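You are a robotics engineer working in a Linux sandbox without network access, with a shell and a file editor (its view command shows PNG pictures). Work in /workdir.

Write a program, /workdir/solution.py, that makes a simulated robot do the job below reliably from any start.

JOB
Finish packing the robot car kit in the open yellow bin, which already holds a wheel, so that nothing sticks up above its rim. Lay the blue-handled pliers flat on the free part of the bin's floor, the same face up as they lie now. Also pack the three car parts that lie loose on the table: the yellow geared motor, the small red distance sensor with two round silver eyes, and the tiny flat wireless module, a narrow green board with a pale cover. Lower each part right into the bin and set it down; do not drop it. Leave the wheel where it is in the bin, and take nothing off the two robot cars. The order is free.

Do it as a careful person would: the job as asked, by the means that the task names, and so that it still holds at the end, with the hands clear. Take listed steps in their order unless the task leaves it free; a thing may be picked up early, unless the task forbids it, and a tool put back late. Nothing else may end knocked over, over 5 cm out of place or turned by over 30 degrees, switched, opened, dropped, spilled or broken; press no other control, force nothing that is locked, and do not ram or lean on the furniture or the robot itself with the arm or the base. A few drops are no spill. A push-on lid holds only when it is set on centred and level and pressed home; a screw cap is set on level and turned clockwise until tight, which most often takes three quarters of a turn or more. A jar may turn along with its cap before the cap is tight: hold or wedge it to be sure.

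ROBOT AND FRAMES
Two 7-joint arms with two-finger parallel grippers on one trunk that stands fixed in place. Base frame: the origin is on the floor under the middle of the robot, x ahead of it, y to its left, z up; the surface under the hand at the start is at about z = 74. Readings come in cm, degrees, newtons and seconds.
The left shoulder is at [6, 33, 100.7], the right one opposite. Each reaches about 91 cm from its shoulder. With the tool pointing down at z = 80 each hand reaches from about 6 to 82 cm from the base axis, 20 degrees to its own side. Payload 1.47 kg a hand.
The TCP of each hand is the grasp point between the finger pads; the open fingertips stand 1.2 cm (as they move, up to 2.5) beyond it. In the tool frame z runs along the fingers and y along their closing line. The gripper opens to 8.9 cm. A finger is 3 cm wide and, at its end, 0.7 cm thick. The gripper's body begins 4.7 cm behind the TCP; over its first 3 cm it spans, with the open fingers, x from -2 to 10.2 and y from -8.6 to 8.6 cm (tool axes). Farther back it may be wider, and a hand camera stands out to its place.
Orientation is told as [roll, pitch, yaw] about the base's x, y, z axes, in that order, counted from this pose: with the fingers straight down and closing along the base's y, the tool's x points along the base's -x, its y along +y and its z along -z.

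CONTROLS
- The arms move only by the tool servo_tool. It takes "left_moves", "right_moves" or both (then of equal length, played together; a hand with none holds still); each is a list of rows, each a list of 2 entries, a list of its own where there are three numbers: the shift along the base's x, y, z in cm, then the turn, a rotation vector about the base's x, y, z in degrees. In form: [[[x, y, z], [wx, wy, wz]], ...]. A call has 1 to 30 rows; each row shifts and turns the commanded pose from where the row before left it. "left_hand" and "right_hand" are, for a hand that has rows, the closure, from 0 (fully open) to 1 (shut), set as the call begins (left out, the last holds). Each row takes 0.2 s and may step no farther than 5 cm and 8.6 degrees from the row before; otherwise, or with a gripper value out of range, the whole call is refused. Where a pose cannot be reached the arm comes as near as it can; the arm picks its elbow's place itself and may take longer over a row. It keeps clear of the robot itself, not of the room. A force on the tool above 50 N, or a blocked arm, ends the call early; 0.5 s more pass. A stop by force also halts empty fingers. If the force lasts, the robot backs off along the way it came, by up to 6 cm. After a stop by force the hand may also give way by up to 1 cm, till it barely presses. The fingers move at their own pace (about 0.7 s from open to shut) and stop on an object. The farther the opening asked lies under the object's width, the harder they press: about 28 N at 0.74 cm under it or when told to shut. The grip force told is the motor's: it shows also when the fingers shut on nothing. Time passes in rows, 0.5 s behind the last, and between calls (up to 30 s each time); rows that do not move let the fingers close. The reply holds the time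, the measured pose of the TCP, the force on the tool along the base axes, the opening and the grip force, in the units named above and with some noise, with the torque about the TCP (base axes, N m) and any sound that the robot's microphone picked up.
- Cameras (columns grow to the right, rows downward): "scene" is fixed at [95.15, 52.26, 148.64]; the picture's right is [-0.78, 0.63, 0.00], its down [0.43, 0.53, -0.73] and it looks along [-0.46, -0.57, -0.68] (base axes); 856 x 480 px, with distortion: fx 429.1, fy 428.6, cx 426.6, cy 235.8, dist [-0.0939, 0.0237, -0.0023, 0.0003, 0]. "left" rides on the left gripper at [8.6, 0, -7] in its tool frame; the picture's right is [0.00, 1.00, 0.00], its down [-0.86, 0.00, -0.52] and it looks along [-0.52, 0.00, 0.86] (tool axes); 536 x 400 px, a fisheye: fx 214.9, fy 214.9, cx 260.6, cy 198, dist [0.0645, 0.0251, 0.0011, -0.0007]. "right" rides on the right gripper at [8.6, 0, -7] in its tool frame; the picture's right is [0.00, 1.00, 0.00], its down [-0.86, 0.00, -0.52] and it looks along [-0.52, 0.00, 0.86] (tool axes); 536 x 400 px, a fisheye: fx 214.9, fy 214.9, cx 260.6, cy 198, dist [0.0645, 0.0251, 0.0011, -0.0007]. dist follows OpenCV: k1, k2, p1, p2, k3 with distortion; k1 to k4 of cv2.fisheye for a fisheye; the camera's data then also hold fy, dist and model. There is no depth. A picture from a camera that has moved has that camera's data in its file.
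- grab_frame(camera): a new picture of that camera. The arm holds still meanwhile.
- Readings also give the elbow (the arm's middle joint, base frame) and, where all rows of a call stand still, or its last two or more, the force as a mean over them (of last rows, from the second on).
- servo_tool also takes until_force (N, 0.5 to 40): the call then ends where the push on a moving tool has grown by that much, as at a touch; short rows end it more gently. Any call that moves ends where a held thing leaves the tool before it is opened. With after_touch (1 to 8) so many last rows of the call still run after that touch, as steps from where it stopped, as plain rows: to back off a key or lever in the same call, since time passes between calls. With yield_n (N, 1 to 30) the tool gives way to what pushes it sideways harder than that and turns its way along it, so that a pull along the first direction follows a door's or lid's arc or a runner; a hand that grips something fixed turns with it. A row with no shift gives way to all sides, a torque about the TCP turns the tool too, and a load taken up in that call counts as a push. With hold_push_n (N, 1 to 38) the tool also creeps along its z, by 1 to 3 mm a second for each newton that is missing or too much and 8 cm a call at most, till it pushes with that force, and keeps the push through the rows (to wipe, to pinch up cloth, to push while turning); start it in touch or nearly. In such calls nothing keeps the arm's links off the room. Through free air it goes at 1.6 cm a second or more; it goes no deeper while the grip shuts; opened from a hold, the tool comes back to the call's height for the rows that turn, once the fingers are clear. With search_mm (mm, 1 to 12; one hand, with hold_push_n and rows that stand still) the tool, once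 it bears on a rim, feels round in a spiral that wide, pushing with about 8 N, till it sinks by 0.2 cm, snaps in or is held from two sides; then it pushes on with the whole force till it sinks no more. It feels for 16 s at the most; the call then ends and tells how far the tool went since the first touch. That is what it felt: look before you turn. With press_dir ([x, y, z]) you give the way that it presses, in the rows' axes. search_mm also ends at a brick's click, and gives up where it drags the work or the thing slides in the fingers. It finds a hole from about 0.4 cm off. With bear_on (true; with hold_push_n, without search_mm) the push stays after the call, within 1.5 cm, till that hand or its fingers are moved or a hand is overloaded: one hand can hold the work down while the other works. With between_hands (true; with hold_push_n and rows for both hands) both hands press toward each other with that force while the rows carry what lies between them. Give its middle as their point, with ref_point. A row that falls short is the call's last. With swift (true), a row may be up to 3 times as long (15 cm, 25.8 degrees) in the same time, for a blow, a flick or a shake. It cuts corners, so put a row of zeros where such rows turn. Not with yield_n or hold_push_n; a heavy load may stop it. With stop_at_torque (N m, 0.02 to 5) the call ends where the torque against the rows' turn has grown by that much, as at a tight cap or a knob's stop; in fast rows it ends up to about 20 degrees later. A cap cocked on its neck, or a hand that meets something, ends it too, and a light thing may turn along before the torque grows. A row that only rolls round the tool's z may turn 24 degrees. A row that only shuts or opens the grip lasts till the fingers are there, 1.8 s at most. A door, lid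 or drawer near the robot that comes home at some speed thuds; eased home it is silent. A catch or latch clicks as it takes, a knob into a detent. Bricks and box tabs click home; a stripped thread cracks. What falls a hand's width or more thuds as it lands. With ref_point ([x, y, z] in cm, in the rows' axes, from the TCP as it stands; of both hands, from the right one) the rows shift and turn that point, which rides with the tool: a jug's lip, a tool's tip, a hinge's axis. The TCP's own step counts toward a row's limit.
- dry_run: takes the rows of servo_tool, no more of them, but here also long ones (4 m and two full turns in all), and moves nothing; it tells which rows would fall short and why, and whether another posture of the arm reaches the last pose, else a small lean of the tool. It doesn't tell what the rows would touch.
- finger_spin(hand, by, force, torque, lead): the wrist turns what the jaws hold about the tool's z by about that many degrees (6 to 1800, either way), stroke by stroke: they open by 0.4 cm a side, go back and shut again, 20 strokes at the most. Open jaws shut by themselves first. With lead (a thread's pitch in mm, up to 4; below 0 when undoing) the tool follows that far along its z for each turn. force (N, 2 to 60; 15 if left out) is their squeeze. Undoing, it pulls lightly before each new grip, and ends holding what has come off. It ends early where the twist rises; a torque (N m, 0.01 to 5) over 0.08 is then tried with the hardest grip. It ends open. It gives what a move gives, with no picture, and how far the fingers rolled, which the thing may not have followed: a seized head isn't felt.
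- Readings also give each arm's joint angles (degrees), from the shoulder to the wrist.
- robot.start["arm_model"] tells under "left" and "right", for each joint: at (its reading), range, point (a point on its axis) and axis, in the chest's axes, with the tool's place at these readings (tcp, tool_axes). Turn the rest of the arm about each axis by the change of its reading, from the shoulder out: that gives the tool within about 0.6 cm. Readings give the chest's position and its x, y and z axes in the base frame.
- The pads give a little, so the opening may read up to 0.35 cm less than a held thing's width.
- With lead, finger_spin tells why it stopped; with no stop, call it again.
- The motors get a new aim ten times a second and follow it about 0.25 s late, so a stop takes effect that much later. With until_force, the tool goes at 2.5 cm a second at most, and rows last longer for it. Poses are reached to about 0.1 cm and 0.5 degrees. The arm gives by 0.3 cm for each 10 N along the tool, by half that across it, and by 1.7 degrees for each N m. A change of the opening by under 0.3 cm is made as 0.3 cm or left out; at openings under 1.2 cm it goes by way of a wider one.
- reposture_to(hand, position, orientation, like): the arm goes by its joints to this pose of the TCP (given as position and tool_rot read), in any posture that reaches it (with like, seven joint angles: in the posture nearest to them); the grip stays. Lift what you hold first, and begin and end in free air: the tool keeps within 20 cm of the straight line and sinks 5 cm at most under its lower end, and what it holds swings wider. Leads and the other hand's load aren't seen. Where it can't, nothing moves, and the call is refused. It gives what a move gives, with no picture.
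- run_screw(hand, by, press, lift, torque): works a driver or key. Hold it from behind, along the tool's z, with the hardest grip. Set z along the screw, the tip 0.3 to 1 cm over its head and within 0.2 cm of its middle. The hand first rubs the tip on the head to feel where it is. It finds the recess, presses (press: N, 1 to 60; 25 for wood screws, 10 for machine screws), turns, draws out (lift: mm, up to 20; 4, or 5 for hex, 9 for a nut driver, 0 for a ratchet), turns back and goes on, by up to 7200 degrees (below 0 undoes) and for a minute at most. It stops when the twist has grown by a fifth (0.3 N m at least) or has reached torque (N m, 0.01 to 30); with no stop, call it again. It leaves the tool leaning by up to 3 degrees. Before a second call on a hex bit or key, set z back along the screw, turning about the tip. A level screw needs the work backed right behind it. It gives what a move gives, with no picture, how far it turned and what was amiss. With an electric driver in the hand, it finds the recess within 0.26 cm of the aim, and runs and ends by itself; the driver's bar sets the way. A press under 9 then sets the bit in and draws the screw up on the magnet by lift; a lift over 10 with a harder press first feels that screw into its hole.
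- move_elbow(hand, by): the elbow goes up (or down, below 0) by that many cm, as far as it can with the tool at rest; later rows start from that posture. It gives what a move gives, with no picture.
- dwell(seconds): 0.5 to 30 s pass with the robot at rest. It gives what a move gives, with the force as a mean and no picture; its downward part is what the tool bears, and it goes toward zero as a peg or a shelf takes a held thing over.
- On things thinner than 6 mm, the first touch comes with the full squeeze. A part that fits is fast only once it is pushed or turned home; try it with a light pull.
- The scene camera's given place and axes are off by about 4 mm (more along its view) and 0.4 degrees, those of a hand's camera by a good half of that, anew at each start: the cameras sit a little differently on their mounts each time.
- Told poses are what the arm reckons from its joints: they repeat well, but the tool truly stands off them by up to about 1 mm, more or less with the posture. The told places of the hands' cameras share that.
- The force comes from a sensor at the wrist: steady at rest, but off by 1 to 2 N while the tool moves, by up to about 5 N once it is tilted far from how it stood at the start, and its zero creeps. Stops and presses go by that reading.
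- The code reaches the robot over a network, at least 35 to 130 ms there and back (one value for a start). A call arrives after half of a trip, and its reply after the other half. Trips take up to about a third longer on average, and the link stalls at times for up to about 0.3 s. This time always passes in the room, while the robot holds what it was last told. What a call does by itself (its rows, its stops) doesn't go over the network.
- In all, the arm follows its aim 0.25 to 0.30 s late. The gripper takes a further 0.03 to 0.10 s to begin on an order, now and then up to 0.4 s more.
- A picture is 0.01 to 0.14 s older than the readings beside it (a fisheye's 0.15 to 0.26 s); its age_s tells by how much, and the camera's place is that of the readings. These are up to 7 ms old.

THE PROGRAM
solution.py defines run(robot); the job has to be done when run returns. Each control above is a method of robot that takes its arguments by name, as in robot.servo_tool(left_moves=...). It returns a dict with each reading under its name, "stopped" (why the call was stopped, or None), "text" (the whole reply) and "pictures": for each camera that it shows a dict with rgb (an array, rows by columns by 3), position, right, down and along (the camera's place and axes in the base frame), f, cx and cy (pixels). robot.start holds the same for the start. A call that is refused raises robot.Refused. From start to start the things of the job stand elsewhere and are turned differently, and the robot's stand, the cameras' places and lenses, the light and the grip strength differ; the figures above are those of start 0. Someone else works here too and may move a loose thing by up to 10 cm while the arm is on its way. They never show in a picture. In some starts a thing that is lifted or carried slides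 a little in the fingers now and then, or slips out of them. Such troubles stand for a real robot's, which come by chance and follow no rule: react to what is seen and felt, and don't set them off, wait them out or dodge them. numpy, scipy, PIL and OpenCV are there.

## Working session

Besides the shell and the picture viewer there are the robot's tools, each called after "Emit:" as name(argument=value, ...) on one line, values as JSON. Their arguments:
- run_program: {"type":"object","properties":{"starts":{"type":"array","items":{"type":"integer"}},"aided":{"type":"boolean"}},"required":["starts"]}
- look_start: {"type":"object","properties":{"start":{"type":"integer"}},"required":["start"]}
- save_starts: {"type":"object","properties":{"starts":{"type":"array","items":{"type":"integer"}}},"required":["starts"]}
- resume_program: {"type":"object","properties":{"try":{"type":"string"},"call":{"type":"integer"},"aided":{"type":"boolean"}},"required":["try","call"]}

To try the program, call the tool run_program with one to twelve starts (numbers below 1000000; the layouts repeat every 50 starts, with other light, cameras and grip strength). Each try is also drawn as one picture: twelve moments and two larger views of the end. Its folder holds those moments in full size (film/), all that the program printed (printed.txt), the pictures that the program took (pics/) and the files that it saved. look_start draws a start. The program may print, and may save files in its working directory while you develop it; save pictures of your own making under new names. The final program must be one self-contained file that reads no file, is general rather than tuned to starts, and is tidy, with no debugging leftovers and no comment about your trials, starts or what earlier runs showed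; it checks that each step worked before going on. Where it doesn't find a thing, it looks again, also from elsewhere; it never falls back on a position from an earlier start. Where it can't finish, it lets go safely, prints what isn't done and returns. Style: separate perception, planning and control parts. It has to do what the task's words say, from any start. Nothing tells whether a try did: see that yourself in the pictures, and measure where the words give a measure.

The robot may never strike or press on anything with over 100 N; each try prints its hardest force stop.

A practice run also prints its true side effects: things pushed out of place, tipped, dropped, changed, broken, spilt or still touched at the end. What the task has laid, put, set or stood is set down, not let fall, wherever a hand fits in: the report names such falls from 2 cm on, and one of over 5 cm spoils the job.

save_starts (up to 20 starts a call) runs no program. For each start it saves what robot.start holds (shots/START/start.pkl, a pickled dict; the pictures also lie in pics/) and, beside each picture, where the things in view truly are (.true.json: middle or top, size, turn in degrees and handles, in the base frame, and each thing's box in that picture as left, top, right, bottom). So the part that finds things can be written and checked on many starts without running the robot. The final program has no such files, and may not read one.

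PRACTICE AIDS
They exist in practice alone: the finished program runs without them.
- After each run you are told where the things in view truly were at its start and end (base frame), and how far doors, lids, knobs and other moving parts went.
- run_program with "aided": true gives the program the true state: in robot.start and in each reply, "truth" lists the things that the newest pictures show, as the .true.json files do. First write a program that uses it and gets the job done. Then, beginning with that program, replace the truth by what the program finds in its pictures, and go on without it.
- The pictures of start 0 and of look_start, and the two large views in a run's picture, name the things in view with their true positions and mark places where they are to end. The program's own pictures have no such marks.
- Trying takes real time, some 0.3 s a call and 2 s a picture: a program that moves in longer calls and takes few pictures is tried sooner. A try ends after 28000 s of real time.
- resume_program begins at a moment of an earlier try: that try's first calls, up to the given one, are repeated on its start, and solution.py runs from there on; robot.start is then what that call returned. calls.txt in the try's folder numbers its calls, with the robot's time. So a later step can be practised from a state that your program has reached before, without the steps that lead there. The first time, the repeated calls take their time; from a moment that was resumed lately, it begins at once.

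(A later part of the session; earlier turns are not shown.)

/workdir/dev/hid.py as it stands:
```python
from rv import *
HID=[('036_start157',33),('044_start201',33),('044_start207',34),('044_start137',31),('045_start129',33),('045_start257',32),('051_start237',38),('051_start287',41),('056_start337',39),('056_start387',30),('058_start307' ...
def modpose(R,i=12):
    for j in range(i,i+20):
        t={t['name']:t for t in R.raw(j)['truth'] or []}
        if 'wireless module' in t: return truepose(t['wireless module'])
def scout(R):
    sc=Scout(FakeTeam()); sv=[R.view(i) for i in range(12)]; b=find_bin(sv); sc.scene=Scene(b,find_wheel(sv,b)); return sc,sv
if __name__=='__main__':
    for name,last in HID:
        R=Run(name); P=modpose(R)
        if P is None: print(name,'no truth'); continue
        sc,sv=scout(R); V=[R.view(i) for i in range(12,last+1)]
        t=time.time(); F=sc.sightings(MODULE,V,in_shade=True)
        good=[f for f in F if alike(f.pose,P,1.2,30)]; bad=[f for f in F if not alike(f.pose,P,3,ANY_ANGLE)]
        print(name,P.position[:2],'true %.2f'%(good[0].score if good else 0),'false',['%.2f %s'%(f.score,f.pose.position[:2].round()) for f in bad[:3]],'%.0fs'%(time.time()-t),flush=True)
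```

```bash
cd /workdir && cat src/f_space.py; cat dev/hooks.py
```

```text
class Field:
    """Distances to the nearest obstacle on a grid; outside the grid the nearest cell counts."""

    def __init__(self, origin, cell, values):
        self.origin, self.cell, self.values = np.asarray(origin, float), cell, values.astype(np.float32)

    def __call__(self, points):
        places = ((points - self.origin) / self.cell).reshape(-1, 3).T
        return ndimage.map_coordinates(self.values, places, order=1, mode="nearest").reshape(points.shape[:-1])


class Clutter:
    """The room that other things may take up: all that no camera has looked through onto the bare table."""
    CELL = 0.5
    LOW = np.array([10.25, -62.25, TABLE_Z + 0.25])
    HIGH = np.array([115.25, 62.25, TABLE_Z + 31.25])
    TALLEST = 21.0
    OVERHANG = 14.0

    def __init__(self):
        self.axes = [steps(low, high, self.CELL) for low, high in zip(self.LOW, self.HIGH)]
        self.solid = np.ones([len(axis) for axis in self.axes], bool)
        self.solid[:, :, self.axes[2] > TABLE_Z + self.TALLEST] = False
        self.table = np.zeros(self.solid.shape[:2], bool)
        self.cached = None

    def carve(self, view, sightings, bin_pose):
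        """Clear what a view shows to be empty. The bin and the things to pack are kept apart, as models.

        The line of sight to a thing is cleared only at its own level, as thin wires may cross it higher up. The room
        over the broad pliers is never seen against the table, so there all is cleared that looks blue or pale.
        """
        empty = view.bare.astype(np.uint8)
        yellow = cv2.dilate((likeness("yellow", view.colour) > 0.4).astype(np.uint8), np.ones((9, 9), np.uint8))
        cells = np.argwhere(self.solid)
        points = (self.LOW + cells * self.CELL).astype(np.float32)
        offsets = points - view.pose.position
        ranges = np.linalg.norm(offsets, axis=1)
        near = (ranges < 60) & (offsets[:, 2] < -0.3 * ranges)
        cells, points, offsets, ranges = cells[near], points[near], offsets[near], ranges[near]
        if not len(cells):
            return
        pixels = view.pixels(points)
        needed = np.maximum(0.2 * view.camera.focal[0] / ranges, 1.0)

        def inside(mask):
            return sample(cv2.distanceTransform(mask * view.visible, cv2.DIST_L2, 3), pixels) > needed

        free = inside(empty)
        for sighting in sightings:
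            top = sighting.pose.apply(sighting.kind.points(20.0))[:, 2].max()
            patch = view.patch(sighting, 7)
            free |= (points[:, 2] < top + self.CELL) & inside(empty | patch)
            if sighting.kind is PLIERS:
                free |= inside(empty | patch & (likeness("blue", view.colour) + likeness("pale", view.colour) > 0.05))
        self.table[tuple(cells[free & (cells[:, 2] == 0), :2].T)] = True
        rim_level = points + offsets * ((TABLE_Z + RIM_HEIGHT / 2 - points[:, 2]) / offsets[:, 2])[:, None]
        towards_bin = (np.abs(bin_pose.inverse().apply(rim_level)[:, :2]) < [14, 18]).all(1)
        free |= towards_bin & (points[:, 2] > TABLE_Z + RIM_HEIGHT) & inside(empty | yellow)
        self.solid[tuple(cells[free].T)] = False
        self.cached = None

    def table_top(self):
        """The columns within the rectangle about the large stretches of bare table, less a margin."""
        _, labels, stats, _ = cv2.connectedComponentsWithStats(self.table.astype(np.uint8))
        areas = stats[labels, cv2.CC_STAT_AREA] * self.table
        outline = cv2.minAreaRect(np.argwhere(areas >= 0.05 * areas.max())[:, ::-1].astype(np.int32))
        top = cv2.fillConvexPoly(np.zeros(self.table.shape, np.uint8), cv2.boxPoints(outline).astype(np.int32), 1)
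        return cv2.erode(top, np.ones((13, 13), np.uint8)) > 0

    def obstacles(self, bin_pose):
        """Solid cells that hang together with something standing on the table."""
        columns = lattice(self.axes[0], self.axes[1], [TABLE_Z])
        local = np.abs(bin_pose.inverse().apply(columns)[:, :2]).reshape(self.table.shape + (2,))
        under_bin = (local < [10.5, 14.7]).all(2)
        standing = self.solid[:, :, 0] & self.table_top() & ~under_bin
        apart = ndimage.distance_transform_edt(~standing) * self.CELL
        overhang = np.minimum(self.OVERHANG, 2.0 + 3.0 * (self.axes[2] - TABLE_Z))
        solid = self.solid & (apart[..., None] < overhang) & ~under_bin[..., None]
        roots = solid & (self.axes[2] < TABLE_Z + self.CELL)
        return ndimage.binary_dilation(roots, np.ones((3, 3, 3)), int(self.TALLEST / self.CELL), solid)

    def distances(self, bin_pose):
        if self.cached is None:
            apart = ndimage.distance_transform_edt(~self.obstacles(bin_pose)) * self.CELL
            self.cached = Field(self.LOW, self.CELL, apart)
        return self.cached


class Watch:
    """Tells from pictures of the fixed camera how far the bulk of the clutter near a place has been pushed."""
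    LAYER = 10

    def __init__(self, picture, scene, place):
        clutter = scene.clutter
        inner = ndimage.distance_transform_edt(clutter.obstacles(scene.bin_pose)[:, :, self.LAYER]).ravel() > 4
        columns = lattice(*clutter.axes[:2], [clutter.axes[2][self.LAYER]])
        bulk = columns[inner & (np.linalg.norm(columns - place, axis=1) < 14)]
        camera = Camera.told_pose(picture).inverse()
        self.scale = camera.apply(place)[2] / picture["f"]
        self.grey = cv2.cvtColor(picture["rgb"], cv2.COLOR_RGB2GRAY)
        mask = np.zeros_like(self.grey)
        if len(bulk):
            lens = np.array([[picture["f"], 0, picture["cx"]], [0, picture["fy"], picture["cy"]], [0, 0, 1]])
            distortion = np.array(picture["dist"], float)
            for pixel in cv2.projectPoints(camera.apply(bulk), np.zeros(3), np.zeros(3), lens, distortion)[0]:
                cv2.circle(mask, pixel[0].round().astype(int).tolist(), 2, 1, -1)
        self.corners = cv2.goodFeaturesToTrack(self.grey, 100, 0.02, 3, mask=mask)

    def shift(self, picture):
        """The median shift of the corners that can be followed there and back; zero if too few can."""
        if self.corners is None:
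            return 0.0
        grey = cv2.cvtColor(picture["rgb"], cv2.COLOR_RGB2GRAY)
        there = cv2.calcOpticalFlowPyrLK(self.grey, grey, self.corners, None, winSize=(11, 11), maxLevel=2)[0]
        back = cv2.calcOpticalFlowPyrLK(grey, self.grey, there, None, winSize=(11, 11), maxLevel=2)[0]
        shifts = np.linalg.norm(there - self.corners, axis=-1)[np.linalg.norm(back - self.corners, axis=-1) < 1.0]
        return float(np.median(shifts)) * self.scale if len(shifts) >= 8 else 0.0


@dataclass
class Scene:
    """All that is known of the table. The wheel and the packed things are kept in the bin's frame."""
    bin_pose: Pose
    wheel: np.ndarray
    clutter: Clutter = field(default_factory=Clutter)
    loose: dict = field(default_factory=dict)
    packed: dict = field(default_factory=dict)

    def guess(self, kind, pose):
        """Note where a thing should lie; it has to be looked for before it is taken."""
        self.loose[kind] = Sighting(kind, pose, 0.0)

    def in_bin(self, point):
        return bool((np.abs(self.bin_pose.inverse().apply(point)[:2]) < [7.3, 11.5]).all())

    def on_bin_floor(self, point):
        from_wheel = np.linalg.norm(self.bin_pose.inverse().apply(point)[:2] - self.wheel)
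        return self.in_bin(point) and from_wheel > WHEEL_RADIUS - 0.5

    def lies_clear(self, kind):
        """Whether a packed thing lies beside the wheel and the others rather than on them."""
        fixed, packed = self.prisms(self.packed[kind].apply(kind.points()), kind)
        return min(apart.min() for apart, _ in fixed[-1:] + packed) > -0.55

    def done(self, kind):
        return kind in self.packed and kind not in self.loose

    def prisms(self, places, *without):
        """For the bin's walls and wheel, and for what is packed: level distances from places in the bin, and tops."""
        def prism(part):
            corners = part.pose.apply(lattice(*np.c_[-part.half, part.half]))
            axes = turn(bearing(part.pose.axes[:, 0]))
            half = np.abs((corners - part.pose.position) @ axes).max(0)
            upright = Block(part.colour, Pose(part.pose.position, axes), np.r_[half[:2], 1e3])
            return upright.distance(places), corners[:, 2].max()

        wheel = (np.linalg.norm(places[..., :2] - self.wheel, axis=-1) - WHEEL_RADIUS, WHEEL_HEIGHT)
        packed = [prism(replace(part, pose=pose @ part.pose))
                  for kind, pose in self.packed.items() if kind not in without for part in kind.blocks]
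        return [prism(wall) for wall in BIN_WALLS] + [wheel], packed

    def obstacle_field(self, *without):
        """Distances from the clutter, the bin and the things other than the given ones."""
        clutter = self.clutter
        values = clutter.distances(self.bin_pose).values.copy()
        places = lattice(clutter.axes[0], clutter.axes[1], [TABLE_Z]).reshape(values.shape[:2] + (3,))
        near = np.linalg.norm(places - self.bin_pose.position, axis=-1) < 30
        fixed, packed = self.prisms(self.bin_pose.inverse().apply(places[near]), *without)
        values[near] = np.minimum(values[near], prism_distances(fixed + packed, clutter.axes[2] - TABLE_Z))
        for kind, sighting in self.loose.items():
            if kind not in without:
                near = np.linalg.norm(places - sighting.pose.position, axis=-1) < 18
                points = places[near][:, None] + np.outer(clutter.axes[2] - TABLE_Z, UP)
                values[near] = np.minimum(values[near], kind.distance(sighting.pose.inverse().apply(points)))
        return Field(clutter.LOW, clutter.CELL, values)


def prism_distances(prisms, heights):
    """Distances from upright prisms, for each of their places and each of the heights."""
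    result = np.float32(100.0)
    for apart, top in prisms:
        above = (heights - top).astype(np.float32)
        apart = apart[..., None].astype(np.float32)
        distance = np.hypot(np.maximum(apart, 0), np.maximum(above, 0)) + np.minimum(np.maximum(apart, above), 0)
        result = np.minimum(result, distance)
    return result



# ---------------- DEV HOOKS ----------------
import builtins as _bi, pickle as _pk, time as _tm
np.set_printoptions(precision=2, suppress=True, linewidth=170)
_T = {}
_N = [0]
_L = [None, 0]
_t0 = _tm.process_time()
def _log(*a):
    with open('log.txt', 'a') as f: _bi.print('[%3.0f|%d]' % (_L[0].readings['t'], _L[1]), *a, file=f)
def print(*a): _log('!!', *a)
_call = Link.call
def _lcall(self, control, **k):
    _L[0] = self; _L[1] += 1
    r = _call(self, control, **k)
    if r and 'as much as was asked' not in r: _log('STOP', control, r[:160])
    return r
Link.call = _lcall
def _true(kind):
    t = _T.get(kind.name)
    if t is None: return None
    x, y = t['centre'][:2]
    if kind.name == 'pliers':
        p = np.array([x, y, 0]) + 0.78 * heading(t['yaw'] + 90); x, y = p[:2]
    return Pose(np.array([x, y, t['centre'][2]]), turn(t['yaw'] + {MOTOR: 90, SENSOR: 3, MODULE: -14}.get(kind, 0)))
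def _cmp(kind, pose):
    t = _true(kind)
    return '' if t is None else 'err %s %.0f tilt %s/%.0f' % (pose.position - t.position, wrap(bearing(pose.axes[:, 0]) - bearing(t.axes[:, 0])), _T[kind.name]['tilt'], np.degrees(np.arccos(np.clip(pose.axes[2, 2], -1, 1))))
def _picture(self):
    self.call("dwell", seconds=0.5)
    r = self.link.robot.grab_frame(camera=self.name); _L[1] += 1
    if r.get('truth'): _T.clear()
    for t in r.get('truth') or []:
        if 'centre' in t: _T[t['name']] = t
    p = r['pictures'][self.name]
    ld = self.load and dict(kind=self.load.kind.name, held=(self.load.held.position, self.load.held.axes), site=self.load.site.point)
    sc = _SC[0] and dict(bin=(_SC[0].bin_pose.position, _SC[0].bin_pose.axes), packed={k.name: (v.position, v.axes) for k, v in _SC[0].packed.items()})
    _pk.dump(dict(p, hand=self.name, tool=(self.pose.position, self.pose.axes), w=self.opening, truth=r.get('truth'), stage=_STAGE[-1], load=ld, scene=sc), open('v%03d.pkl' % _N[0], 'wb')); _N[0] += 1
    if self.load: _log('  held #%d w %.2f' % (_N[0] - 1, self.opening), _cmp(self.load.kind, self.pose @ self.load.held))
    return p, self.pose, self.opening
Arm.picture = _picture
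_STAGE = ['']
_SC = [None]
def _wrap(cls, name, after=None):
    if not hasattr(cls, name): return
    f = getattr(cls, name)
    def g(self, *a, **k):
        _STAGE.append(name)
        try: r = f(self, *a, **k)
        finally: _STAGE.pop()
        if after:
            m = after(self, r, *a, **k)
            if m is not None: _log(name, m)
        return r
    setattr(cls, name, g)
def _plan(self, p, *a):
    if p is None: return None
    g = p.grasp
    return '%s %s site %s flip %d skew %d tilt %d lean %d play %.1f strain %.2f cost %.2f lvl %.1f -> %s%s' % (g.kind.name[:6], p.hand, np.array(g.site.point[:2] + (g.site.width,)), g.flip, g.skew, g.tilt, g.lean, g.play, p.strain, p.cost, p.level, 'FETCH' if p.target is None else '%s %s' % (p.target.position[:2], tool_angles(p.target.axes)), '')
def _binerr(self):
    _SC[0] = self.scene
    b = self.scene.bin_pose; t = _T.get('parts bin')
    return '%s %.1f %s' % (b.position[:2], bearing(b.axes[:, 0]), '' if t is None else 'true %s %s' % (t['centre'][:2], t['yaw']))
def _loose(s, k): return '%.2f %s' % (s.scene.loose[k].score, s.scene.loose[k].pose.position[:2]) if k in s.scene.loose else '-'
def _packed(s, k): return _cmp(k, s.scene.bin_pose @ s.scene.packed[k]) + ' at %s' % s.scene.packed[k].position if k in s.scene.packed else 'not packed'
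_wrap(Scout, 'survey', lambda s, r: _binerr(s) + ' wheel %s ' % s.scene.wheel + ' | '.join(k.name[:4] + ' ' + _loose(s, k) for k in KINDS))
_wrap(Packer, 'plan', _plan)
_locate = Scout.locate
def _loc(s, k):
    n = _N[0]; _STAGE.append('search')
    try: _locate(s, k)
    finally:
        _STAGE.pop()
        if _N[0] > n: _log('search #%d-%d' % (n, _N[0] - 1), _loose(s, k))
Scout.locate = _loc
_wrap(Scout, 'measure_load', lambda s, r, arm: _cmp(arm.load.kind, arm.pose @ arm.load.held))
_wrap(Packer, 'close_in', lambda s, r, arm, p: '#%d %.2f %s' % (_N[0] - 1, s.scene.loose[p.grasp.kind].score, _cmp(p.grasp.kind, r)))
def _pinch(s, r, arm, g, thing):
    ob = s.scene.obstacle_field(); c = clearance(ob, [arm.pose], arm.points)
    if c < 0.6: _log('!! tight lift %.2f intr %.1f' % (c, intrusion(ob, headroom(ob), through([g.tool_pose(thing), arm.pose], 0.5), arm.points)))
    return 'w %.2f held %s' % (arm.opening, arm.load.held.position)
_wrap(Packer, 'pinch', _pinch)
_wu = way_up
def way_up(k, ob, pose, points, h):
    r = _wu(k, ob, pose, points, h)
    if r is None and _STAGE[-1] not in ('plan', '', 'search'): _log('!! no way up in', _STAGE[-1], '%.2f' % clearance(ob, [pose], points))
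    return r
_wrap(Packer, 'carry', lambda s, r, arm, *a: 'w %.2f q %s elbow z %.0f' % (arm.opening, arm.reading('joint angles').round(), arm.reading('elbow')[2]))
_mob = Scout.measure_over_bin
def _mob2(s, arm):
    h = arm.load.held; _mob(s, arm); _log('measure_bin', _binerr(s))
    if arm.load.held is not h: _log('!! load corrected by', arm.load.held.position - h.position, angle_between(arm.load.held.axes, h.axes))
Scout.measure_over_bin = _mob2
_wrap(Packer, 'lower', lambda s, r, arm, pose, *a, **k: '%s early %.2f at %s %s F %s w %.2f' % (r, _Z[0] - pose.position[2], (s.scene.bin_pose.inverse() @ pose).position, tool_angles(pose.axes).round(), arm.reading('force'), arm.opening))
_wrap(Packer, 'stow')
_wrap(Scout, 'confirm', lambda s, r, k: '#%d %s %s bin %s' % (_N[0] - 1, s.scene.done(k), _packed(s, k), _binerr(s)))
_wrap(Packer, 'put_on_table', lambda *a: '')
_wrap(Packer, 'let_go', lambda *a: '')
_wrap(Packer, 'lay_ready', lambda s, r, g, c: _log('!! LAID READY', g.hand, g.grasp.site.point[1], g.grasp.tilt, c, _loose(s, PLIERS)))

import gzip as _gz
_init = Setback.__init__
def _sinit(self, *a):
    _init(self, *a)
    if _SC[0] is not None:
        s = _SC[0]; P = lambda p: (p.position, p.axes)
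        arms = _TEAM[0].arms
        d = dict(bin=P(s.bin_pose), wheel=s.wheel, solid=np.packbits(s.clutter.solid), table=s.clutter.table, loose={k.name: P(v.pose) for k, v in s.loose.items()},
                 packed={k.name: P(v) for k, v in s.packed.items()}, readings={k: v for k, v in _L[0].readings.items() if k != 'pictures'},
                 start={k: v for k, v in _L[0].robot.start.items() if k != 'pictures'},
                 loads={n: (a.load.kind.name, a.load.kind.sites.index(a.load.site), P(a.load.held), a.load.width, a.load.up) for n, a in arms.items() if a.load})
        _pk.dump(d, _gz.open('scene%03d.gz' % _L[1], 'wb'))
    _log('  setback', str(self)[:60], 'in', _STAGE[-1])
Setback.__init__ = _sinit
_TEAM = [None]
_wrap(Team, '__init__', lambda s, *a: _TEAM.__setitem__(0, s))

_Z = [0]
_servo = Arm.servo
def _sv(self, rows, **o):
    r = _servo(self, rows, **o)
    if 'until_force' in o: _Z[0] = self.pose.position[2]
    return r
Arm.servo = _sv

_S = []
_shift = Watch.shift
def _sh(self, p):
    r = _shift(self, p); _S.append(r); _L[1] += 1; return r
Watch.shift = _sh
_rake = Packer.rake
def _wrake(self, arm, stroke):
    s = stroke; _S.clear()
    _log('!! RAKE %s u%.0f tilt %.0f %s %s from %s to %s' % (arm.name[0], arm.load.site.point[0], tool_angles(s.tool_poses(arm.load)[0].axes)[1], type(s).__name__, [v for v in vars(s).values() if isinstance(v, (int, float))], s.track[0].position[:2].round(1), s.track[-1].position[:2].round(1)))
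    try: return _rake(self, arm, s)
    finally:
        _log('pushes', np.round(_S, 1)); m = max(_S + [0])
        _log('!! car moved max %.1f end %.1f' % (m, self.scout.watch(s.thing.pose.position)())); arm.picture()
Packer.rake = _wrake
```

```bash
cd /workdir/dev && ls -t | head -40; cat rk.py; cat rk2.py; cat t_y5.py; cat rk_cache.py
```

```text
t_y5.py
rk2.py
rk.py
sol.py
rk
rk_cache.py
t_loop2.py
wires.npy
t_loop.py
x_pull2.py
t_y4.py
x_low.py
t_y3.py
t_y2.py
t_y.py
t_x.py
hid7.py
t_e.py
e5.py
e4.py
hid6.py
t_d.py
surv.py
e3.py
hid5.py
e2.py
hid4.py
hid3.py
hid2.py
t_m.py
hid.py
t_d2.py
t_c5.py
e1.py
t_c4.py
t_c3.py
t_c2.py
t_c.py
hooks.py
t_hold.py
from rv import *
import sys
_,K,_,_,_=load_scene('061_start47/scene159.gz')
def scene(name):
    d=pickle.load(open('rk/%s.pkl'%name,'rb')); sc=Scene(Pose(*d['bin']),d['wheel']); c=sc.clutter
    c.solid=np.unpackbits(d['solid'])[:c.solid.size].reshape(c.solid.shape).astype(bool); c.table=d['table']
    sc.loose={KN[k]:Sighting(KN[k],Pose(*v),1) for k,v in d['loose'].items()}; return sc
from scipy.spatial import cKDTree
LOOP=cKDTree(np.vstack([polyline([(47,.5,4),(46.2,.3,2.9),(45.8,-.1,2.3),(46.4,-.8,1.85),(47.3,-1.5,2.1),(48.2,-1.7,2.9),(48.8,-1.2,3.6)],.05),polyline([(49,-.2,3.8),(49.6,-.4,3.1),(50.5,-1,3.05),(51.3,-1.2,3.8)],.05)]))
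pl=Pose(np.array([45.35,5.1,3.25]),turn(0,-16))
PARTS={'nose':[Block('',pl@Pose(np.array([8,0,3.]),np.eye(3)),np.array([8,4.1,3])),Block('',pl@Pose(np.array([11,0,3.]),np.eye(3)),np.array([8.5,5.2,3]))],
 'caster':[block('',(47.3,50.7),(4.45,6.15),(-1,3)),block('',(46.9,50.2),(3.8,6.9),(2.55,4))],'stand':[block('',(59.5,66),(-.5,10.3),(-1,8))]}
def truth(sc,pts):
    p=pts-sc.bin_pose.position
    r={k:min(b.distance(p).min() for b in v) for k,v in PARTS.items()}; r['loop']=LOOP.query(p)[0].min()-0.12
    return r
def judge(sc,s,roll=0):
    pts=np.vstack([q.apply(PLIERS.points(0.3)) for q in through(s.pliers_poses(roll)[:1]+s.pliers_poses(roll),0.5)])-[0,0,0.1]
    r=truth(sc,pts); m=truth(sc,np.vstack([q.apply(MODULE.points(0.3)) for q in s.track]))['caster']
    return ' '.join('%s %.1f'%(k,v) for k,v in dict(r,mod=m).items() if v<0.3) or 'free'
def desc(s): return '%s %s'%(type(s).__name__,[v for v in vars(s).values() if isinstance(v,(int,float))])
NAMES='058_start301 058_start307 058_start315 058_start321 058_start326 058_start328 058_start329 057_start137 057_start337 060_start47 063_start47 061_start48 063_start48 061_start40 063_start40'.split()
if __name__=='__main__':
  for name in sys.argv[1:] or NAMES:
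    sc=scene(name); m=sc.loose[MODULE]; t=time.time()
    print(name,(m.pose.position-sc.bin_pose.position)[:2])
    rs=rated_strokes(sc,m,[]); seen=[]
    for c,s in rs:
        if any(s.same_way(o) for o in seen): continue
        seen.append(s); print('    %.1f %s: %s'%(c,desc(s),judge(sc,s)))
        if len(seen)>=3: break
    pick,s=plan_rake(sc,m,K,[],[])
    if pick:
        ld=pick.grasp.load(sc.loose[PLIERS].pose); hp=np.vstack([q.apply(hand_points(1.4)) for q in s.tool_poses(ld)])
        print('  => %s u%.0f/%d tilt %d %s: %s | hand %.1f  %.0fs'%(pick.hand,pick.grasp.site.point[0],np.sign(pick.grasp.site.point[1]),pick.grasp.tilt,desc(s),judge(sc,s,s.ROLL*ld.site.free_side[1]),min(truth(sc,hp).values()),time.time()-t),flush=True)
    else: print('  => none')
from rk import *
name=sys.argv[1]; sc=scene(name); m=sc.loose[MODULE]; B=sc.bin_pose.position
ob=sc.obstacle_field(MODULE,PLIERS); dep=headroom(ob)
picks=[(p,p.grasp.load(sc.loose[PLIERS].pose)) for p in rake_picks(sc,K,[])]
done=set()
for c,s in rated_strokes(sc,m,[]):
    key=(type(s),s.course,getattr(s,'side',0))
    if key in done or c>60 or s.course%10: continue
    done.add(key); best=[]
    for p,ld in picks:
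        if p.hand!='left': continue
        T=s.tool_poses(ld); h=hand_points(1.4); room=clearance(ob,T,h); g=intrusion(ob,dep,T,h) if room<LEAST_ROOM else 0
        best.append((p.cost+2*crowding(room)+15*(room<.7)+.2*g,room,g,p))
    k,room,g,p=min(best,key=lambda b:b[0])
    print('%.1f +%.1f %s room %.1f graze %.0f u%.0f/%d tilt %d: %s'%(c,k,desc(s),room,g,p.grasp.site.point[0],np.sign(p.grasp.site.point[1]),p.grasp.tilt,judge(sc,s)))
ims=[]
O=sc.clutter.obstacles(sc.bin_pose); ax=sc.clutter.axes
i0=int((B[0]+30-ax[0][0])/.5); j0=int((B[1]-12-ax[1][0])/.5)
for z in (0,2,4,6,9,13,18,24):
    im=np.where(O[i0:i0+64,j0:j0+76,z],60,230).astype(np.uint8)[::-1,::-1]; im=cv2.cvtColor(cv2.resize(im,None,fx=5,fy=5,interpolation=0),cv2.COLOR_GRAY2BGR)
    def P(x,y): return (int((26-y)*10),int((62-x)*10))
    cv2.rectangle(im,P(47.3,4.45),P(50.7,6.15),(0,0,255),1); cv2.rectangle(im,P(45.3,1),P(61,9.2),(255,128,0),1)
    q=m.pose.apply([[1.9,.8,0],[1.9,-.8,0],[-1.9,-.8,0],[-1.9,.8,0]])-B; cv2.polylines(im,[np.array([P(*p[:2]) for p in q])],True,(0,255,0))
    cv2.putText(im,'z %.1f'%(z*.5+.25),(5,310),0,.6,(255,0,255),2); ims.append(im)
save(ims,4)
from hid import *
for name in ('063_start40','063_start47','063_start48'):
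    R=Run(name); P=modpose(R); sc,sv=scout(R); B=sc.scene.bin_pose.position
    for v in sv: sc.map(v)
    L=[R.view(i) for i,s in R.stages() if s=='low']; L=[v for v in L if v.pose.position[2]>82.5]
    D=sc.scene.clutter.distances(sc.scene.bin_pose); ok=lambda p: D((p*[1,1,0]+[0,0,80])[None])[0]<1.5
    for pts in ([(-1.35,0,0)],[(-1.35,0,0),(0,0,0)],[(-1.35,0,0),(0,0,0),(0,.7,0),(0,-.7,0)]):
      for area in ((0.4,4.0),(0.3,6)):
        S=ShadeMatcher(); S.kind=replace(S.kind,mark=Mark('dark',pts,area))
        for tag,V in (('z10',L),('few',[L[i] for i in (1,2,3,5)])):
            t=time.time(); F=S.search(V,ok); G=[]
            for f in F:
                if not any(alike(f.pose,g.pose,1.0,ANY_ANGLE) for g in G): G.append(f)
            print(name[-2:],len(pts),area,tag,['%s%.2f %s'%('*'*int(alike(f.pose,P,1.5,ANY_ANGLE)),f.score,(f.pose.position-B)[:2].round()) for f in G[:5]],'%.0fs'%(time.time()-t))
from hid import *
import os,sys
os.makedirs('rk',exist_ok=True)
def first_close(R):
    for i,s in R.stages():
        if s=='measure_load': return i-1
    return len(R.files)
for name in sys.argv[1:]:
    R=Run(name); P=modpose(R); P=MODULE.resting(*P.position[:2],bearing(P.axes[:,0]),0); last=first_close(R)
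    S=R.stages(); sv=[R.view(i) for i,s in S if s=='survey']
    sc=Scout(FakeTeam()); b=find_bin(sv); sc.scene=Scene(b,find_wheel(sv,b))
    for k in KINDS: sc.note(sc.sightings(k,sv),k.sure)
    sc.scene.loose[MODULE]=Sighting(MODULE,P,1)
    for v in sv: sc.map(v)
    for i,s in S:
        if s in('plan','search','low') and i<=last: sc.map(R.view(i))
    s=sc.scene; s.loose.pop(SENSOR,None); s.loose.pop(MOTOR,None)
    pickle.dump(dict(bin=(s.bin_pose.position,s.bin_pose.axes),wheel=s.wheel,solid=np.packbits(s.clutter.solid),table=s.clutter.table,loose={k.name:(v.pose.position,v.pose.axes) for k,v in s.loose.items()}),open('rk/%s.pkl'%name,'wb'))
    print(name,last,(P.position-b.position)[:2],round(bearing(P.axes[:,0])),flush=True)
```

```bash
cd /workdir/dev && cat rv.py hid.py ed.py l.sh; cat ../src/c_view.py
```

```text
import sys; sys.path.insert(0,'/workdir/dev'); sys.path.insert(0,'/workdir')
import numpy as np, cv2, glob, pickle, time
from cam import tile
import sol
from sol import *
np.set_printoptions(precision=2, suppress=True, linewidth=170)
class Run:
    def __init__(s,name):
        s.dir=sorted(glob.glob('/workdir/runs/%s*'%name))[0]; s.files=sorted(glob.glob(s.dir+'/v*.pkl')); s.C={}
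        P=[]
        for f in s.files[:14]:
            p=pickle.load(open(f,'rb'))
            if p['stage']=='survey': P.append(p)
        for h in('left','right'):
            Q=[p for p in P if p['hand']==h]
            s.C[h]=Camera(Q[0],Pose(*Q[0]['tool'])); s.C[h].calibrate(Q)
            if hasattr(s.C[h],'balance'): s.C[h].balance([(p,Pose(*p['tool']),p['w']) for p in Q])
    def raw(s,i): return pickle.load(open(s.files[i],'rb'))
    def view(s,i):
        p=s.raw(i); v=View(s.C[p['hand']],p,Pose(*p['tool']),p['w']); v.rgb=p['rgb']; v.w=p['w']; v.stage=p['stage']
        v.truth={t['name']:t for t in p['truth'] or []}; return v
    def stages(s): return [(i,s.raw(i)['stage']) for i in range(len(s.files))]
def bgr(v): return np.ascontiguousarray(v.rgb[...,::-1])
def dots(im,v,pts,col=(255,0,255),z=1):
    for q in v.pixels(pts): cv2.circle(im,tuple((q*z).round().astype(int)),0,col,-1)
    return im
def save(ims,cols=2,name='a'):
    while len(ims)%cols: ims.append(ims[0]*0)
    cv2.imwrite('/workdir/pics/%s.png'%name,np.vstack([np.hstack(ims[i:i+cols]) for i in range(0,len(ims),cols)]))
from data import truepose, show
def parts(M,v,pose,on_table=True):
    g=M.outline((pose.position-v.pose.position)@pose.axes); out=[]
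    for n,p in g.items():
        c=sample(v.layers,v.pixels(pose.apply(p)))
        out.append('%s %s bare %.2f fit %.2f'%(n,np.median(c[:,:3],0),np.maximum(c[:,3]-1,0).mean(),likeness(n if n not in('rim','halo') else 'pale',c).mean()))
    return '\n   '.join(out)
KN={k.name:k for k in KINDS}
def carried(R,i,v):
    l=R.raw(i)['load']; return l and Sighting(KN[l['kind']],v.tool@Pose(*l['held']),1)
def truebin(v):
    t=v.truth['parts bin']; return flat_pose(*t['centre'][:2],t['yaw']) if 'centre' in t else flat_pose(*t['top'][:2],t['yaw'])
import gzip
def load_scene(path):
    d=pickle.load(gzip.open(glob.glob('/workdir/runs/'+path)[0],'rb'))
    sc=Scene(Pose(*d['bin']),d['wheel']); c=sc.clutter
    c.solid=np.unpackbits(d['solid'])[:c.solid.size].reshape(c.solid.shape).astype(bool); c.table=d['table']
    sc.loose={KN[k]:Sighting(KN[k],Pose(*v),1) for k,v in d['loose'].items()}
    sc.packed={KN[k]:Pose(*v) for k,v in d['packed'].items()}
    K={h:Kinematics(d['start'],h) for h in('left','right')}
    r=d['readings']
    tools={h:Pose(np.array(r[h+'_position']),tool_axes(*r[h+'_tool_rot'][::-1])) for h in K}
    joints={h:np.radians(r[h+'_joint angles']) for h in K}
    loads={h:Load(KN[l[0]],KN[l[0]].sites[l[1]],Pose(*l[2]),l[3],l[4]) for h,l in d['loads'].items()}
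    return sc,K,tools,joints,loads
class FakeTeam: pass
def rebuild(name,last=None,kinds=(MODULE,),poses=None):
    R=Run(name); S=R.stages(); sv=[R.view(i) for i,s in S if s=='survey']
    sc=Scout(FakeTeam()); b=find_bin(sv); sc.scene=Scene(b,find_wheel(sv,b))
    for k in KINDS: sc.note(sc.sightings(k,sv),k.sure)
    for k,p in (poses or {}).items(): sc.scene.loose[k]=Sighting(k,p,1)
    for v in sv: sc.map(v)
    for k in KINDS:
        if k not in kinds and k is not SENSOR: sc.scene.loose.pop(k,None)
    for i,s in S:
        if s in('plan','search') and (last is None or i<=last): sc.map(R.view(i))
    return sc.scene,R
from rv import *
HID=[('036_start157',33),('044_start201',33),('044_start207',34),('044_start137',31),('045_start129',33),('045_start257',32),('051_start237',38),('051_start287',41),('056_start337',39),('056_start387',30),('058_start307',29),('060_start40',43),('060_start47',42),('060_start48',33)]
def modpose(R,i=12):
    for j in range(i,i+20):
        t={t['name']:t for t in R.raw(j)['truth'] or []}
        if 'wireless module' in t: return truepose(t['wireless module'])
def scout(R):
    sc=Scout(FakeTeam()); sv=[R.view(i) for i in range(12)]; b=find_bin(sv); sc.scene=Scene(b,find_wheel(sv,b)); return sc,sv
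if __name__=='__main__':
    for name,last in HID:
        R=Run(name); P=modpose(R)
        if P is None: print(name,'no truth'); continue
        sc,sv=scout(R); V=[R.view(i) for i in range(12,last+1)]
        t=time.time(); F=sc.sightings(MODULE,V,in_shade=True)
        good=[f for f in F if alike(f.pose,P,1.2,30)]; bad=[f for f in F if not alike(f.pose,P,3,ANY_ANGLE)]
        print(name,P.position[:2],'true %.2f'%(good[0].score if good else 0),'false',['%.2f %s'%(f.score,f.pose.position[:2].round()) for f in bad[:3]],'%.0fs'%(time.time()-t),flush=True)
def sub(f,a,b):
    if '/' not in f: 
        import glob; f=glob.glob('/workdir/src/%s_*'%f)[0]
    s=open(f).read(); assert s.count(a)==1,(f,a[:60],s.count(a)); open(f,'w').write(s.replace(a,b))
def between(f,a,b,new):
    """replace from a (inclusive) up to b (exclusive)"""
    if '/' not in f: 
        import glob; f=glob.glob('/workdir/src/%s_*'%f)[0]
    s=open(f).read(); assert s.count(a)==1,(f,a[:60],s.count(a)); i=s.index(a); j=len(s) if b is None else s.index(b,i+1)
    open(f,'w').write(s[:i]+new+s[j:])
#!/bin/bash
/workdir/dev/lg.sh $1 | grep -v "^  \(gear\|dist\) . w[0-9.]* s[-0-9]* t[-0-9]* l[-0-9]* st[0-9.]*$" | cut -c1-330
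# ======================================================================================================
# Perception
# ======================================================================================================

def sample(image, pixels):
    """Bilinear values of an image at any array of pixel places."""
    flat = np.ascontiguousarray(pixels, np.float32).reshape(-1, 2)
    count = len(flat)
    grid = np.zeros((-(-count // 1024) * 1024, 2), np.float32)
    grid[:count] = flat
    values = cv2.remap(image, grid.reshape(-1, 1024, 2), None, cv2.INTER_LINEAR, borderMode=cv2.BORDER_CONSTANT)
    return values.reshape((-1,) + image.shape[2:])[:count].reshape(pixels.shape[:-1] + image.shape[2:])


def disc(radius):
    return (np.hypot(*np.mgrid[-radius:radius + 1, -radius:radius + 1]) < radius + 0.5).astype(np.uint8)


class Camera:
    """A hand's fisheye camera: its lens and its mount in the tool frame."""

    def __init__(self, picture, tool):
        self.focal = np.array([picture["f"], picture["fy"]])
        self.centre = np.array([picture["cx"], picture["cy"]])
        self.lens = np.array(picture["dist"], float)
        self.mount = tool.inverse() @ self.told_pose(picture)
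        height, width = picture["rgb"].shape[:2]
        self.size = (height, width)
        across = (np.stack(np.meshgrid(np.arange(width), np.arange(height)), -1) - self.centre) / self.focal
        bent = np.linalg.norm(across, axis=-1) + 1e-9
        table = np.linspace(0, 1.6, 400)
        angle = np.interp(bent, self.bend(table), table)
        self.rays = np.dstack([across * (np.sin(angle) / bent)[..., None], np.cos(angle)])
        self.usable = (bent < 1.2) & (across[..., 1] < 0.57)

    @staticmethod
    def told_pose(picture):
        return Pose(np.array(picture["position"], float),
                    np.array([picture["right"], picture["down"], picture["along"]], float).T)

    def bend(self, angle):
        return angle * np.polyval(np.r_[self.lens[::-1], 1.0], angle * angle)

    def pixels(self, local):
        """Pixel places of points given in the camera's frame."""
        radius = np.hypot(local[..., 0], local[..., 1]) + 1e-9
        scale = self.bend(np.minimum(np.arctan2(radius, local[..., 2]), 1.6)) / radius
        return local[..., :2] * scale[..., None] * self.focal + self.centre

    def tool_pixels(self, points, offset=0.0):
        return self.pixels(self.mount.inverse().apply(points) - offset)

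    def calibrate(self, pictures):
        """Find how far the camera sits off its told place, from the outline of the open fingertips."""
        brightest = np.max([picture["rgb"] for picture in pictures], axis=0).mean(2).astype(np.float32)
        bright = cv2.GaussianBlur(np.minimum(brightest, np.percentile(brightest[self.usable], 15)), (0, 0), 0.8)
        tip, inner = tip_reach(FULL_OPENING), FULL_OPENING / 2
        edges = [([1.5, inner + 0.2, tip], [1.5, inner + 0.6, tip]),
                 ([-1.2, inner, tip - 0.1], [1.0, inner, tip - 0.1]),
                 ([-1.5, inner, tip - 2.4], [-1.5, inner, tip - 0.6])]
        points, normals = [], []
        for side, (a, b) in itertools.product((1, -1), edges):
            line = np.linspace(a, b, 8) * [1, side, 1]
            run = np.gradient(self.tool_pixels(line), axis=0)
            points.append(line)
            normals.append(side * run[:, ::-1] * [1, -1] / np.linalg.norm(run, axis=1, keepdims=True))
        points, normals = np.vstack(points), np.vstack(normals)

        def contrast(offsets, reach):
            pixels = self.tool_pixels(points, offsets[..., None, :])
            return (sample(bright, pixels + reach * normals) - sample(bright, pixels - reach * normals)).mean(-1)

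        offset = np.zeros(3)
        for span, reach in ((0.8, 2.0), (0.16, 1.2), (0.04, 1.2)):
            offsets = offset + lattice(*[np.linspace(-span, span, 17)] * 3)
            offset = offsets[np.argmax(contrast(offsets, reach))]
        self.mount = self.mount.shifted(self.mount.axes @ offset)


class View:
    """One picture with its camera's pose, its colours relative to the table's and its bare-table mask."""

    def __init__(self, camera, picture, tool, opening):
        self.camera = camera
        self.tool = tool
        self.pose = Pose(tool.apply(camera.mount.position), camera.told_pose(picture).axes)
        self.rays = (camera.rays @ self.pose.axes.T).astype(np.float32)
        self.fingers = self.covered([camera.tool_pixels(part) for part in finger_parts(opening)], 1)
        self.visible = camera.usable & ~self.fingers
        logs = np.log(cv2.GaussianBlur(picture["rgb"].astype(np.float32), (0, 0), 0.6) + 10.0)
        light = logs @ np.float32([0.3, 0.5, 0.2])
        colour = np.dstack([light, logs[..., 0] - logs[..., 1], logs[..., 2] - logs[..., 1]])
        slope = np.hypot(*np.gradient(cv2.GaussianBlur(light, (0, 0), 0.9)))
        table = self.table_pixels(colour, slope)
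        self.colour = colour - np.median(colour[table], axis=0)
        self.bare = self.bare_table(slope, table)
        self.layers = np.dstack([self.colour, self.visible * (1 + self.bare)]).astype(np.float32)

    def covered(self, outlines, margin):
        """The mask of the hulls of sets of pixel places, widened by a margin."""
        mask = np.zeros(self.camera.size, np.uint8)
        for outline in outlines:
            cv2.fillConvexPoly(mask, cv2.convexHull(outline.round().astype(np.int32)), 1)
        return cv2.dilate(mask, disc(margin)) > 0

    def patch(self, sighting, margin):
        return self.covered([self.pixels(sighting.pose.apply(sighting.kind.points(20.0)))], margin)

    def table_pixels(self, colour, slope):
        """The bright, smooth and nearly grey pixels below the horizon: mostly the table's top."""
        grey = self.visible & (self.rays[..., 2] < -0.3) & (np.abs(colour[..., 1:]).max(2) < 0.3)
        if grey.sum() < 500:
            return self.visible
        lit = grey & (colour[..., 0] > np.percentile(colour[grey][:, 0], 90) - 0.35)
        return lit & (slope <= np.percentile(slope[lit], 80))

    def bare_table(self, slope, table):
        """Large grey regions without edges or lines; soft shadows count as table."""
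        light = self.colour[..., 0]
        tint = np.abs(cv2.GaussianBlur(self.colour, (0, 0), 1.2)[..., 1:]).max(2)
        detail = np.abs(cv2.GaussianBlur(light, (0, 0), 0.8) - cv2.GaussianBlur(light, (0, 0), 1.6))
        smooth = detail < max(0.008, 5.0 * np.median(detail[table])) * (1 - np.minimum(light, 0))
        plain = self.visible & smooth & (slope < 0.045) & (tint < 0.08) & (light > -1.2)
        plain = cv2.morphologyEx(plain.astype(np.uint8), cv2.MORPH_OPEN, np.ones((3, 3), np.uint8))
        count, labels, stats, _ = cv2.connectedComponentsWithStats(plain, connectivity=4)
        area = stats[:, cv2.CC_STAT_AREA]
        level = np.bincount(labels.ravel(), light.ravel(), count) / np.maximum(area, 1)
        keep = (area > 500) & (level > -0.6)
        keep[0] = False
        return keep[labels]

    def evenly_lit(self):
        """The layers with each pixel's light taken against that of its neighbourhood."""
        light = self.colour[..., 0]
        ground = cv2.medianBlur(np.clip(200 + 60 * light, 0, 255).astype(np.uint8), 31).astype(np.float32)
        return np.dstack([1.3 * (light - (cv2.GaussianBlur(ground, (0, 0), 2) - 200) / 60), self.layers[..., 1:]])

    def past_wires(self):
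        """The layers with red and orange pixels counted as out of sight."""
        return np.dstack([self.colour, self.layers[..., 3] * (self.colour[..., 1] < 0.2)])

    def pixels(self, points):
        return self.camera.pixels((points - self.pose.position) @ self.pose.axes)

    def ground(self, mask, height=0.0):
        """Where the rays of the masked pixels meet the level that high above the table."""
        rays = self.rays[mask]
        length = (TABLE_Z + height - self.pose.position[2]) / np.minimum(rays[:, 2], -1e-3)
        return self.pose.position + rays * length[:, None]
```

```bash
cd /workdir/dev && cat x_low.py; cat t_y4.py; cat ../runs/063_start48/log.txt | head -40; cat ../src/bb_things.py | sed -n 60,144p
```

```text
def run(robot):
    team = Team(robot); scout = Scout(team); scout.survey(); sc = scout.scene
    B = sc.bin_pose.position
    nose = B + [50, 5, 0]
    list(scout.look_around(nose))
    _STAGE.append('low')
    for course, ty in ((-30, 8), (-15, 8), (0, 8), (0, 1), (15, 1), (30, 1), (50, 1), (0, -20)):
      for cz in (7.0, 10.0):
        done = False
        for dist, arm in itertools.product((20, 23, 26, 29, 33), team.arms.values()):
            ob = sc.obstacle_field(); pts = hand_points(NARROW_OPENING)
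            axes = tool_axes(course, -45)
            pose = Pose(B + [51, ty, cz] - dist * heading(course) - axes @ arm.camera.mount.position, axes)
            c = clearance(ob, [pose], pts); r = reaches(arm.kinematics, ob, pose)
            top = way_up(arm.kinematics, ob, pose, pts, SAFE_Z) if r and c > 1.5 else None
            if top is None: continue
            try:
                team.bring(arm, top, NARROW_OPENING); arm.move(pose, 3.0); arm.picture(); _log(course, ty, cz, dist, arm.name, 'clear %.1f' % c, 'pic', _N[0] - 1); team.rise(arm)
            except Setback as e: _log(e)
            done = True
            break
        if not done: _log(course, ty, cz, 'none')
    team.withdraw()
from hid import *
ims=[]
for name in ('063_start40','063_start47','063_start48'):
    R=Run(name); P=modpose(R); M=ModuleMatcher(MODULE); S=ShadeMatcher(); out=[]; row=[]
    for i,s in R.stages():
        if s!='low': continue
        v=R.view(i); r=M.refine([v],P); q=S.refine([v],P)
        out.append('%d %s %.2f(%.1f) sh %.2f'%(i,(v.pose.position-P.position).round(),r.score,np.linalg.norm(r.pose.position-P.position),q.score))
        c=v.pixels(P.position+[0,0,1]).round().astype(int); im=bgr(v).copy()
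        if len(row)<8 and i%2==0:
            e=v.bare&~cv2.erode(v.bare.astype(np.uint8),np.ones((3,3),np.uint8)).astype(bool); im[e]=(im[e]*0.5+np.array([0,128,0])).astype(np.uint8)
            im=cv2.copyMakeBorder(im,100,100,100,100,0)[c[1]+60:c[1]+140,c[0]+34:c[0]+166]
            im=np.ascontiguousarray(cv2.resize(im,None,fx=3,fy=3,interpolation=cv2.INTER_CUBIC)[::-1,::-1]); cv2.putText(im,name[-2:]+' %d'%i,(5,20),0,0.6,(255,0,255),2); row.append(im)
    print(name,'\n  '.join(out))
    while len(row)<8: row.append(row[0]*0)
    ims+=row
save(ims,4)
[ 42|38] survey [31.04 15.01] -0.0 true [31.0, 15.0] 0.0 wheel [3.5 5.5] wire - | plie 0.92 [52.77  8.25] | gear 0.72 [37.3  -6.52] | dist 0.84 [ 62.54 -18.16]
[ 85|62] -30 8 7.0 26 left clear 3.3 pic 18
[ 92|67] -30 8 10.0 26 left clear 3.4 pic 19
[101|72] -15 8 7.0 26 left clear 3.5 pic 20
[110|77] -15 8 10.0 26 left clear 3.6 pic 21
[124|82] 0 8 7.0 26 left clear 4.4 pic 22
[131|87] 0 8 10.0 23 left clear 2.3 pic 23
[139|92] 0 1 7.0 26 left clear 4.0 pic 24
[147|97] 0 1 10.0 23 left clear 1.9 pic 25
[155|102] 15 1 7.0 23 left clear 1.6 pic 26
[162|107] 15 1 10.0 23 left clear 2.6 pic 27
[170|112] 30 1 7.0 23 left clear 2.8 pic 28
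[177|117] 30 1 10.0 23 left clear 3.1 pic 29
[179|118] 50 1 7.0 none
[190|122] 50 1 10.0 33 left clear 1.6 pic 30
[201|127] 0 -20 7.0 33 left clear 3.3 pic 31
[210|132] 0 -20 10.0 29 left clear 3.6 pic 32
    sites: list
    rolls: tuple
    grain: float
    sure: float
    slot: tuple

    @functools.lru_cache(maxsize=None)
    def points(self, spacing=0.6):
        return np.vstack([part.pose.apply(box_surface(*np.c_[-part.half, part.half], spacing)) for part in self.blocks])

    def distance(self, points):
        return np.min([part.distance(points) for part in self.blocks], axis=0)

    def resting(self, x, y, yaw, roll, floor=TABLE_Z):
        """Its pose when it lies on a level surface, rolled about its length."""
        axes = turn(yaw, 0, roll)
        return Pose(np.array([x, y, floor - (self.points(20.0) @ axes[2]).min()]), axes)


PLIERS = Kind(
    name="pliers",
    blocks=[part for side in (1, -1) for part in (
        bar("blue", (-8.5, 2.0 * side), (-2.6, 2.0 * side), 1.25, 1.3),
        bar("blue", (-2.6, 2.0 * side), (1.5, 1.4 * side), 1.3, 1.3),
        bar("metal", (1.5, 1.35 * side), (3.8, 0.5 * side), 0.8, 0.9))]
    + [block("metal", (3.5, 6.2), (-1.15, 1.15), (-0.8, 0.5)), block("metal", (6.2, 8.6), (-0.65, 0.65), (-0.4, 0.4))],
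    mark=Mark("blue", [(-3.5, 1.9, 0), (-3.5, -1.9, 0), (-3.5, 0, 0)], (4.0, 45.0)),
    sites=[Site((along, out * side, 0), (splay * side, 1, 0), 1.44, cost, (0, -side, 0), least_tilt)
           for side in (1, -1) for along, out, splay, cost, least_tilt in (
               (-2.0, 1.92, 0.1, 0.0, -90.0), (-3.2, 1.92, 0.1, 0.4, -90.0), (-5.3, 2.0, 0.0, 2.5, 55.0))],
    rolls=(0,), grain=0.25, sure=0.77, slot=(-1.0, 0.0))
HINGE = np.array([5.0, 0.0, 0.0])
MOTOR = Kind(
    name="geared motor",
    blocks=[block("yellow", (-0.4, 3.15), (-0.92, 0.92), (-1.1, 1.1)),
            block("yellow", (-1.55, -0.4), (-0.9, 0.9), (-0.9, 0.9)),
            block("pale", (-2.6, -1.55), (-0.75, 0.75), (-0.9, 0.9)),
            block("dark", (-3.1, -2.6), (-0.75, 0.75), (-0.85, 0.85))],
    mark=Mark("yellow", [(0.8, 0, 0)], (4.0, 22.0)),
    sites=[Site((along, 0, 0), (0, 1, 0), 1.83, cost) for along, cost in ((0.5, 0.0), (1.8, 0.5), (-0.6, 0.6))]
    + [Site((0, 0, 0), (1, 0, 0), 6.35, 1.5)],
    rolls=(0,), grain=0.15, sure=0.58, slot=(3.3, -0.3))
SENSOR = Kind(
    name="distance sensor",
    blocks=[block("red", (-2.25, 2.25), (0.45, 0.65), (-1.05, 1.05))]
    + [block("metal", (middle - 0.72, middle + 0.72), (-0.8, 0.45), (-0.7, 0.7)) for middle in (-1.0, 1.0)],
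    mark=Mark("red", [(0, 0.55, 0)], (0.3, 14.0)),
    sites=[Site((0, 0, 0), (0, 1, 0), 1.6), Site((0, 0, 0), (0, 0, 1), 2.1), Site((0, 0.2, 0), (1, 0, 0), 4.5, 0.5)],
    rolls=(17, 90, -90), grain=0.12, sure=0.74, slot=(3.8, -4.2))
MODULE = Kind(
    name="wireless module",
    blocks=[block("dark", (-1.9, -0.8), (-0.78, 0.78), (-0.25, 0.0)),
            block("white", (-0.8, 1.1), (-0.8, 0.8), (-0.25, 0.2)),
            block("green", (1.1, 1.87), (-0.78, 0.78), (-0.25, -0.05))],
    mark=Mark("green", [(1.5, 0, 0)], (0.2, 3.5)),
    sites=[Site((along, 0, 0), (0, 1, 0), 1.6, cost) for along, cost in ((0.0, 0.0), (-1.15, 0.6), (1.15, 0.6))]
    + [Site((0, 0, 0), (1, 0, 0), 3.8, 0.8)],
    rolls=(0,), grain=0.12, sure=0.56, slot=(3.8, -8.2))
KINDS = (MODULE, PLIERS, MOTOR, SENSOR)

# The bin, in a frame on the table under its middle; its low front faces -y.
RIM_HEIGHT = 12.3
FLOOR_HEIGHT = 0.4
BIN_FACES = {"side": (1, 0, 0, 7.8), "back": (0, 1, 0, 12.2), "front": (0, -1, 0, 12.2),
             "top": (0, 0, 1, 0), "foot": (0, 0, -1, 0)}
HALF_OUTLINE = [
    ((7.47, -11.74, 12.3), (7.47, 11.65, 12.3), "side", "top"),
    ((0, 11.65, 12.3), (7.47, 11.65, 12.3), "back", "top"),
    ((7.11, -11.01, 0), (7.11, 11.14, 0), "side", "foot"),
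    ((0, 11.14, 0), (7.11, 11.14, 0), "back", "foot"),
    ((0, -11.01, 0), (7.11, -11.01, 0), "front", "foot"),
    ((7.11, 11.14, 0), (7.47, 11.65, 12.3), "side", "back"),
    ((7.11, -11.01, 0), (7.47, -11.74, 12.3), "side", "front"),
    ((0, -11.75, 6.36), (6.5, -11.75, 6.36), "front", "top"),
    ((6.5, -11.75, 6.36), (6.5, -11.74, 12.3), "front", "top")]
BIN_EDGES = np.array([np.multiply(edge[:2], [side, 1, 1]) for side in (1, -1) for edge in HALF_OUTLINE])
BIN_EDGE_FACES = np.array([[np.multiply(BIN_FACES[face], [side, 1, 1, 1]) for face in edge[2:]]
                           for side in (1, -1) for edge in HALF_OUTLINE])
BIN_WALLS = [block("yellow", *spans) for spans in (
    ((6.85, 7.5), (-11.7, 11.7), (-1, 12.5)), ((-7.5, -6.85), (-11.7, 11.7), (-1, 12.5)),
    ((-7, 7), (11.0, 11.7), (-1, 12.5)), ((-7, 7), (9.3, 11.1), (9.5, 11.3)), ((-7, 7), (-11.7, -10.9), (-1, 6.8)),
    ((6.3, 7.2), (-11.7, -11.0), (-1, 12.5)), ((-7.2, -6.3), (-11.7, -11.0), (-1, 12.5)))]
WHEEL_RADIUS = 3.3
WHEEL_HEIGHT = 2.9
```

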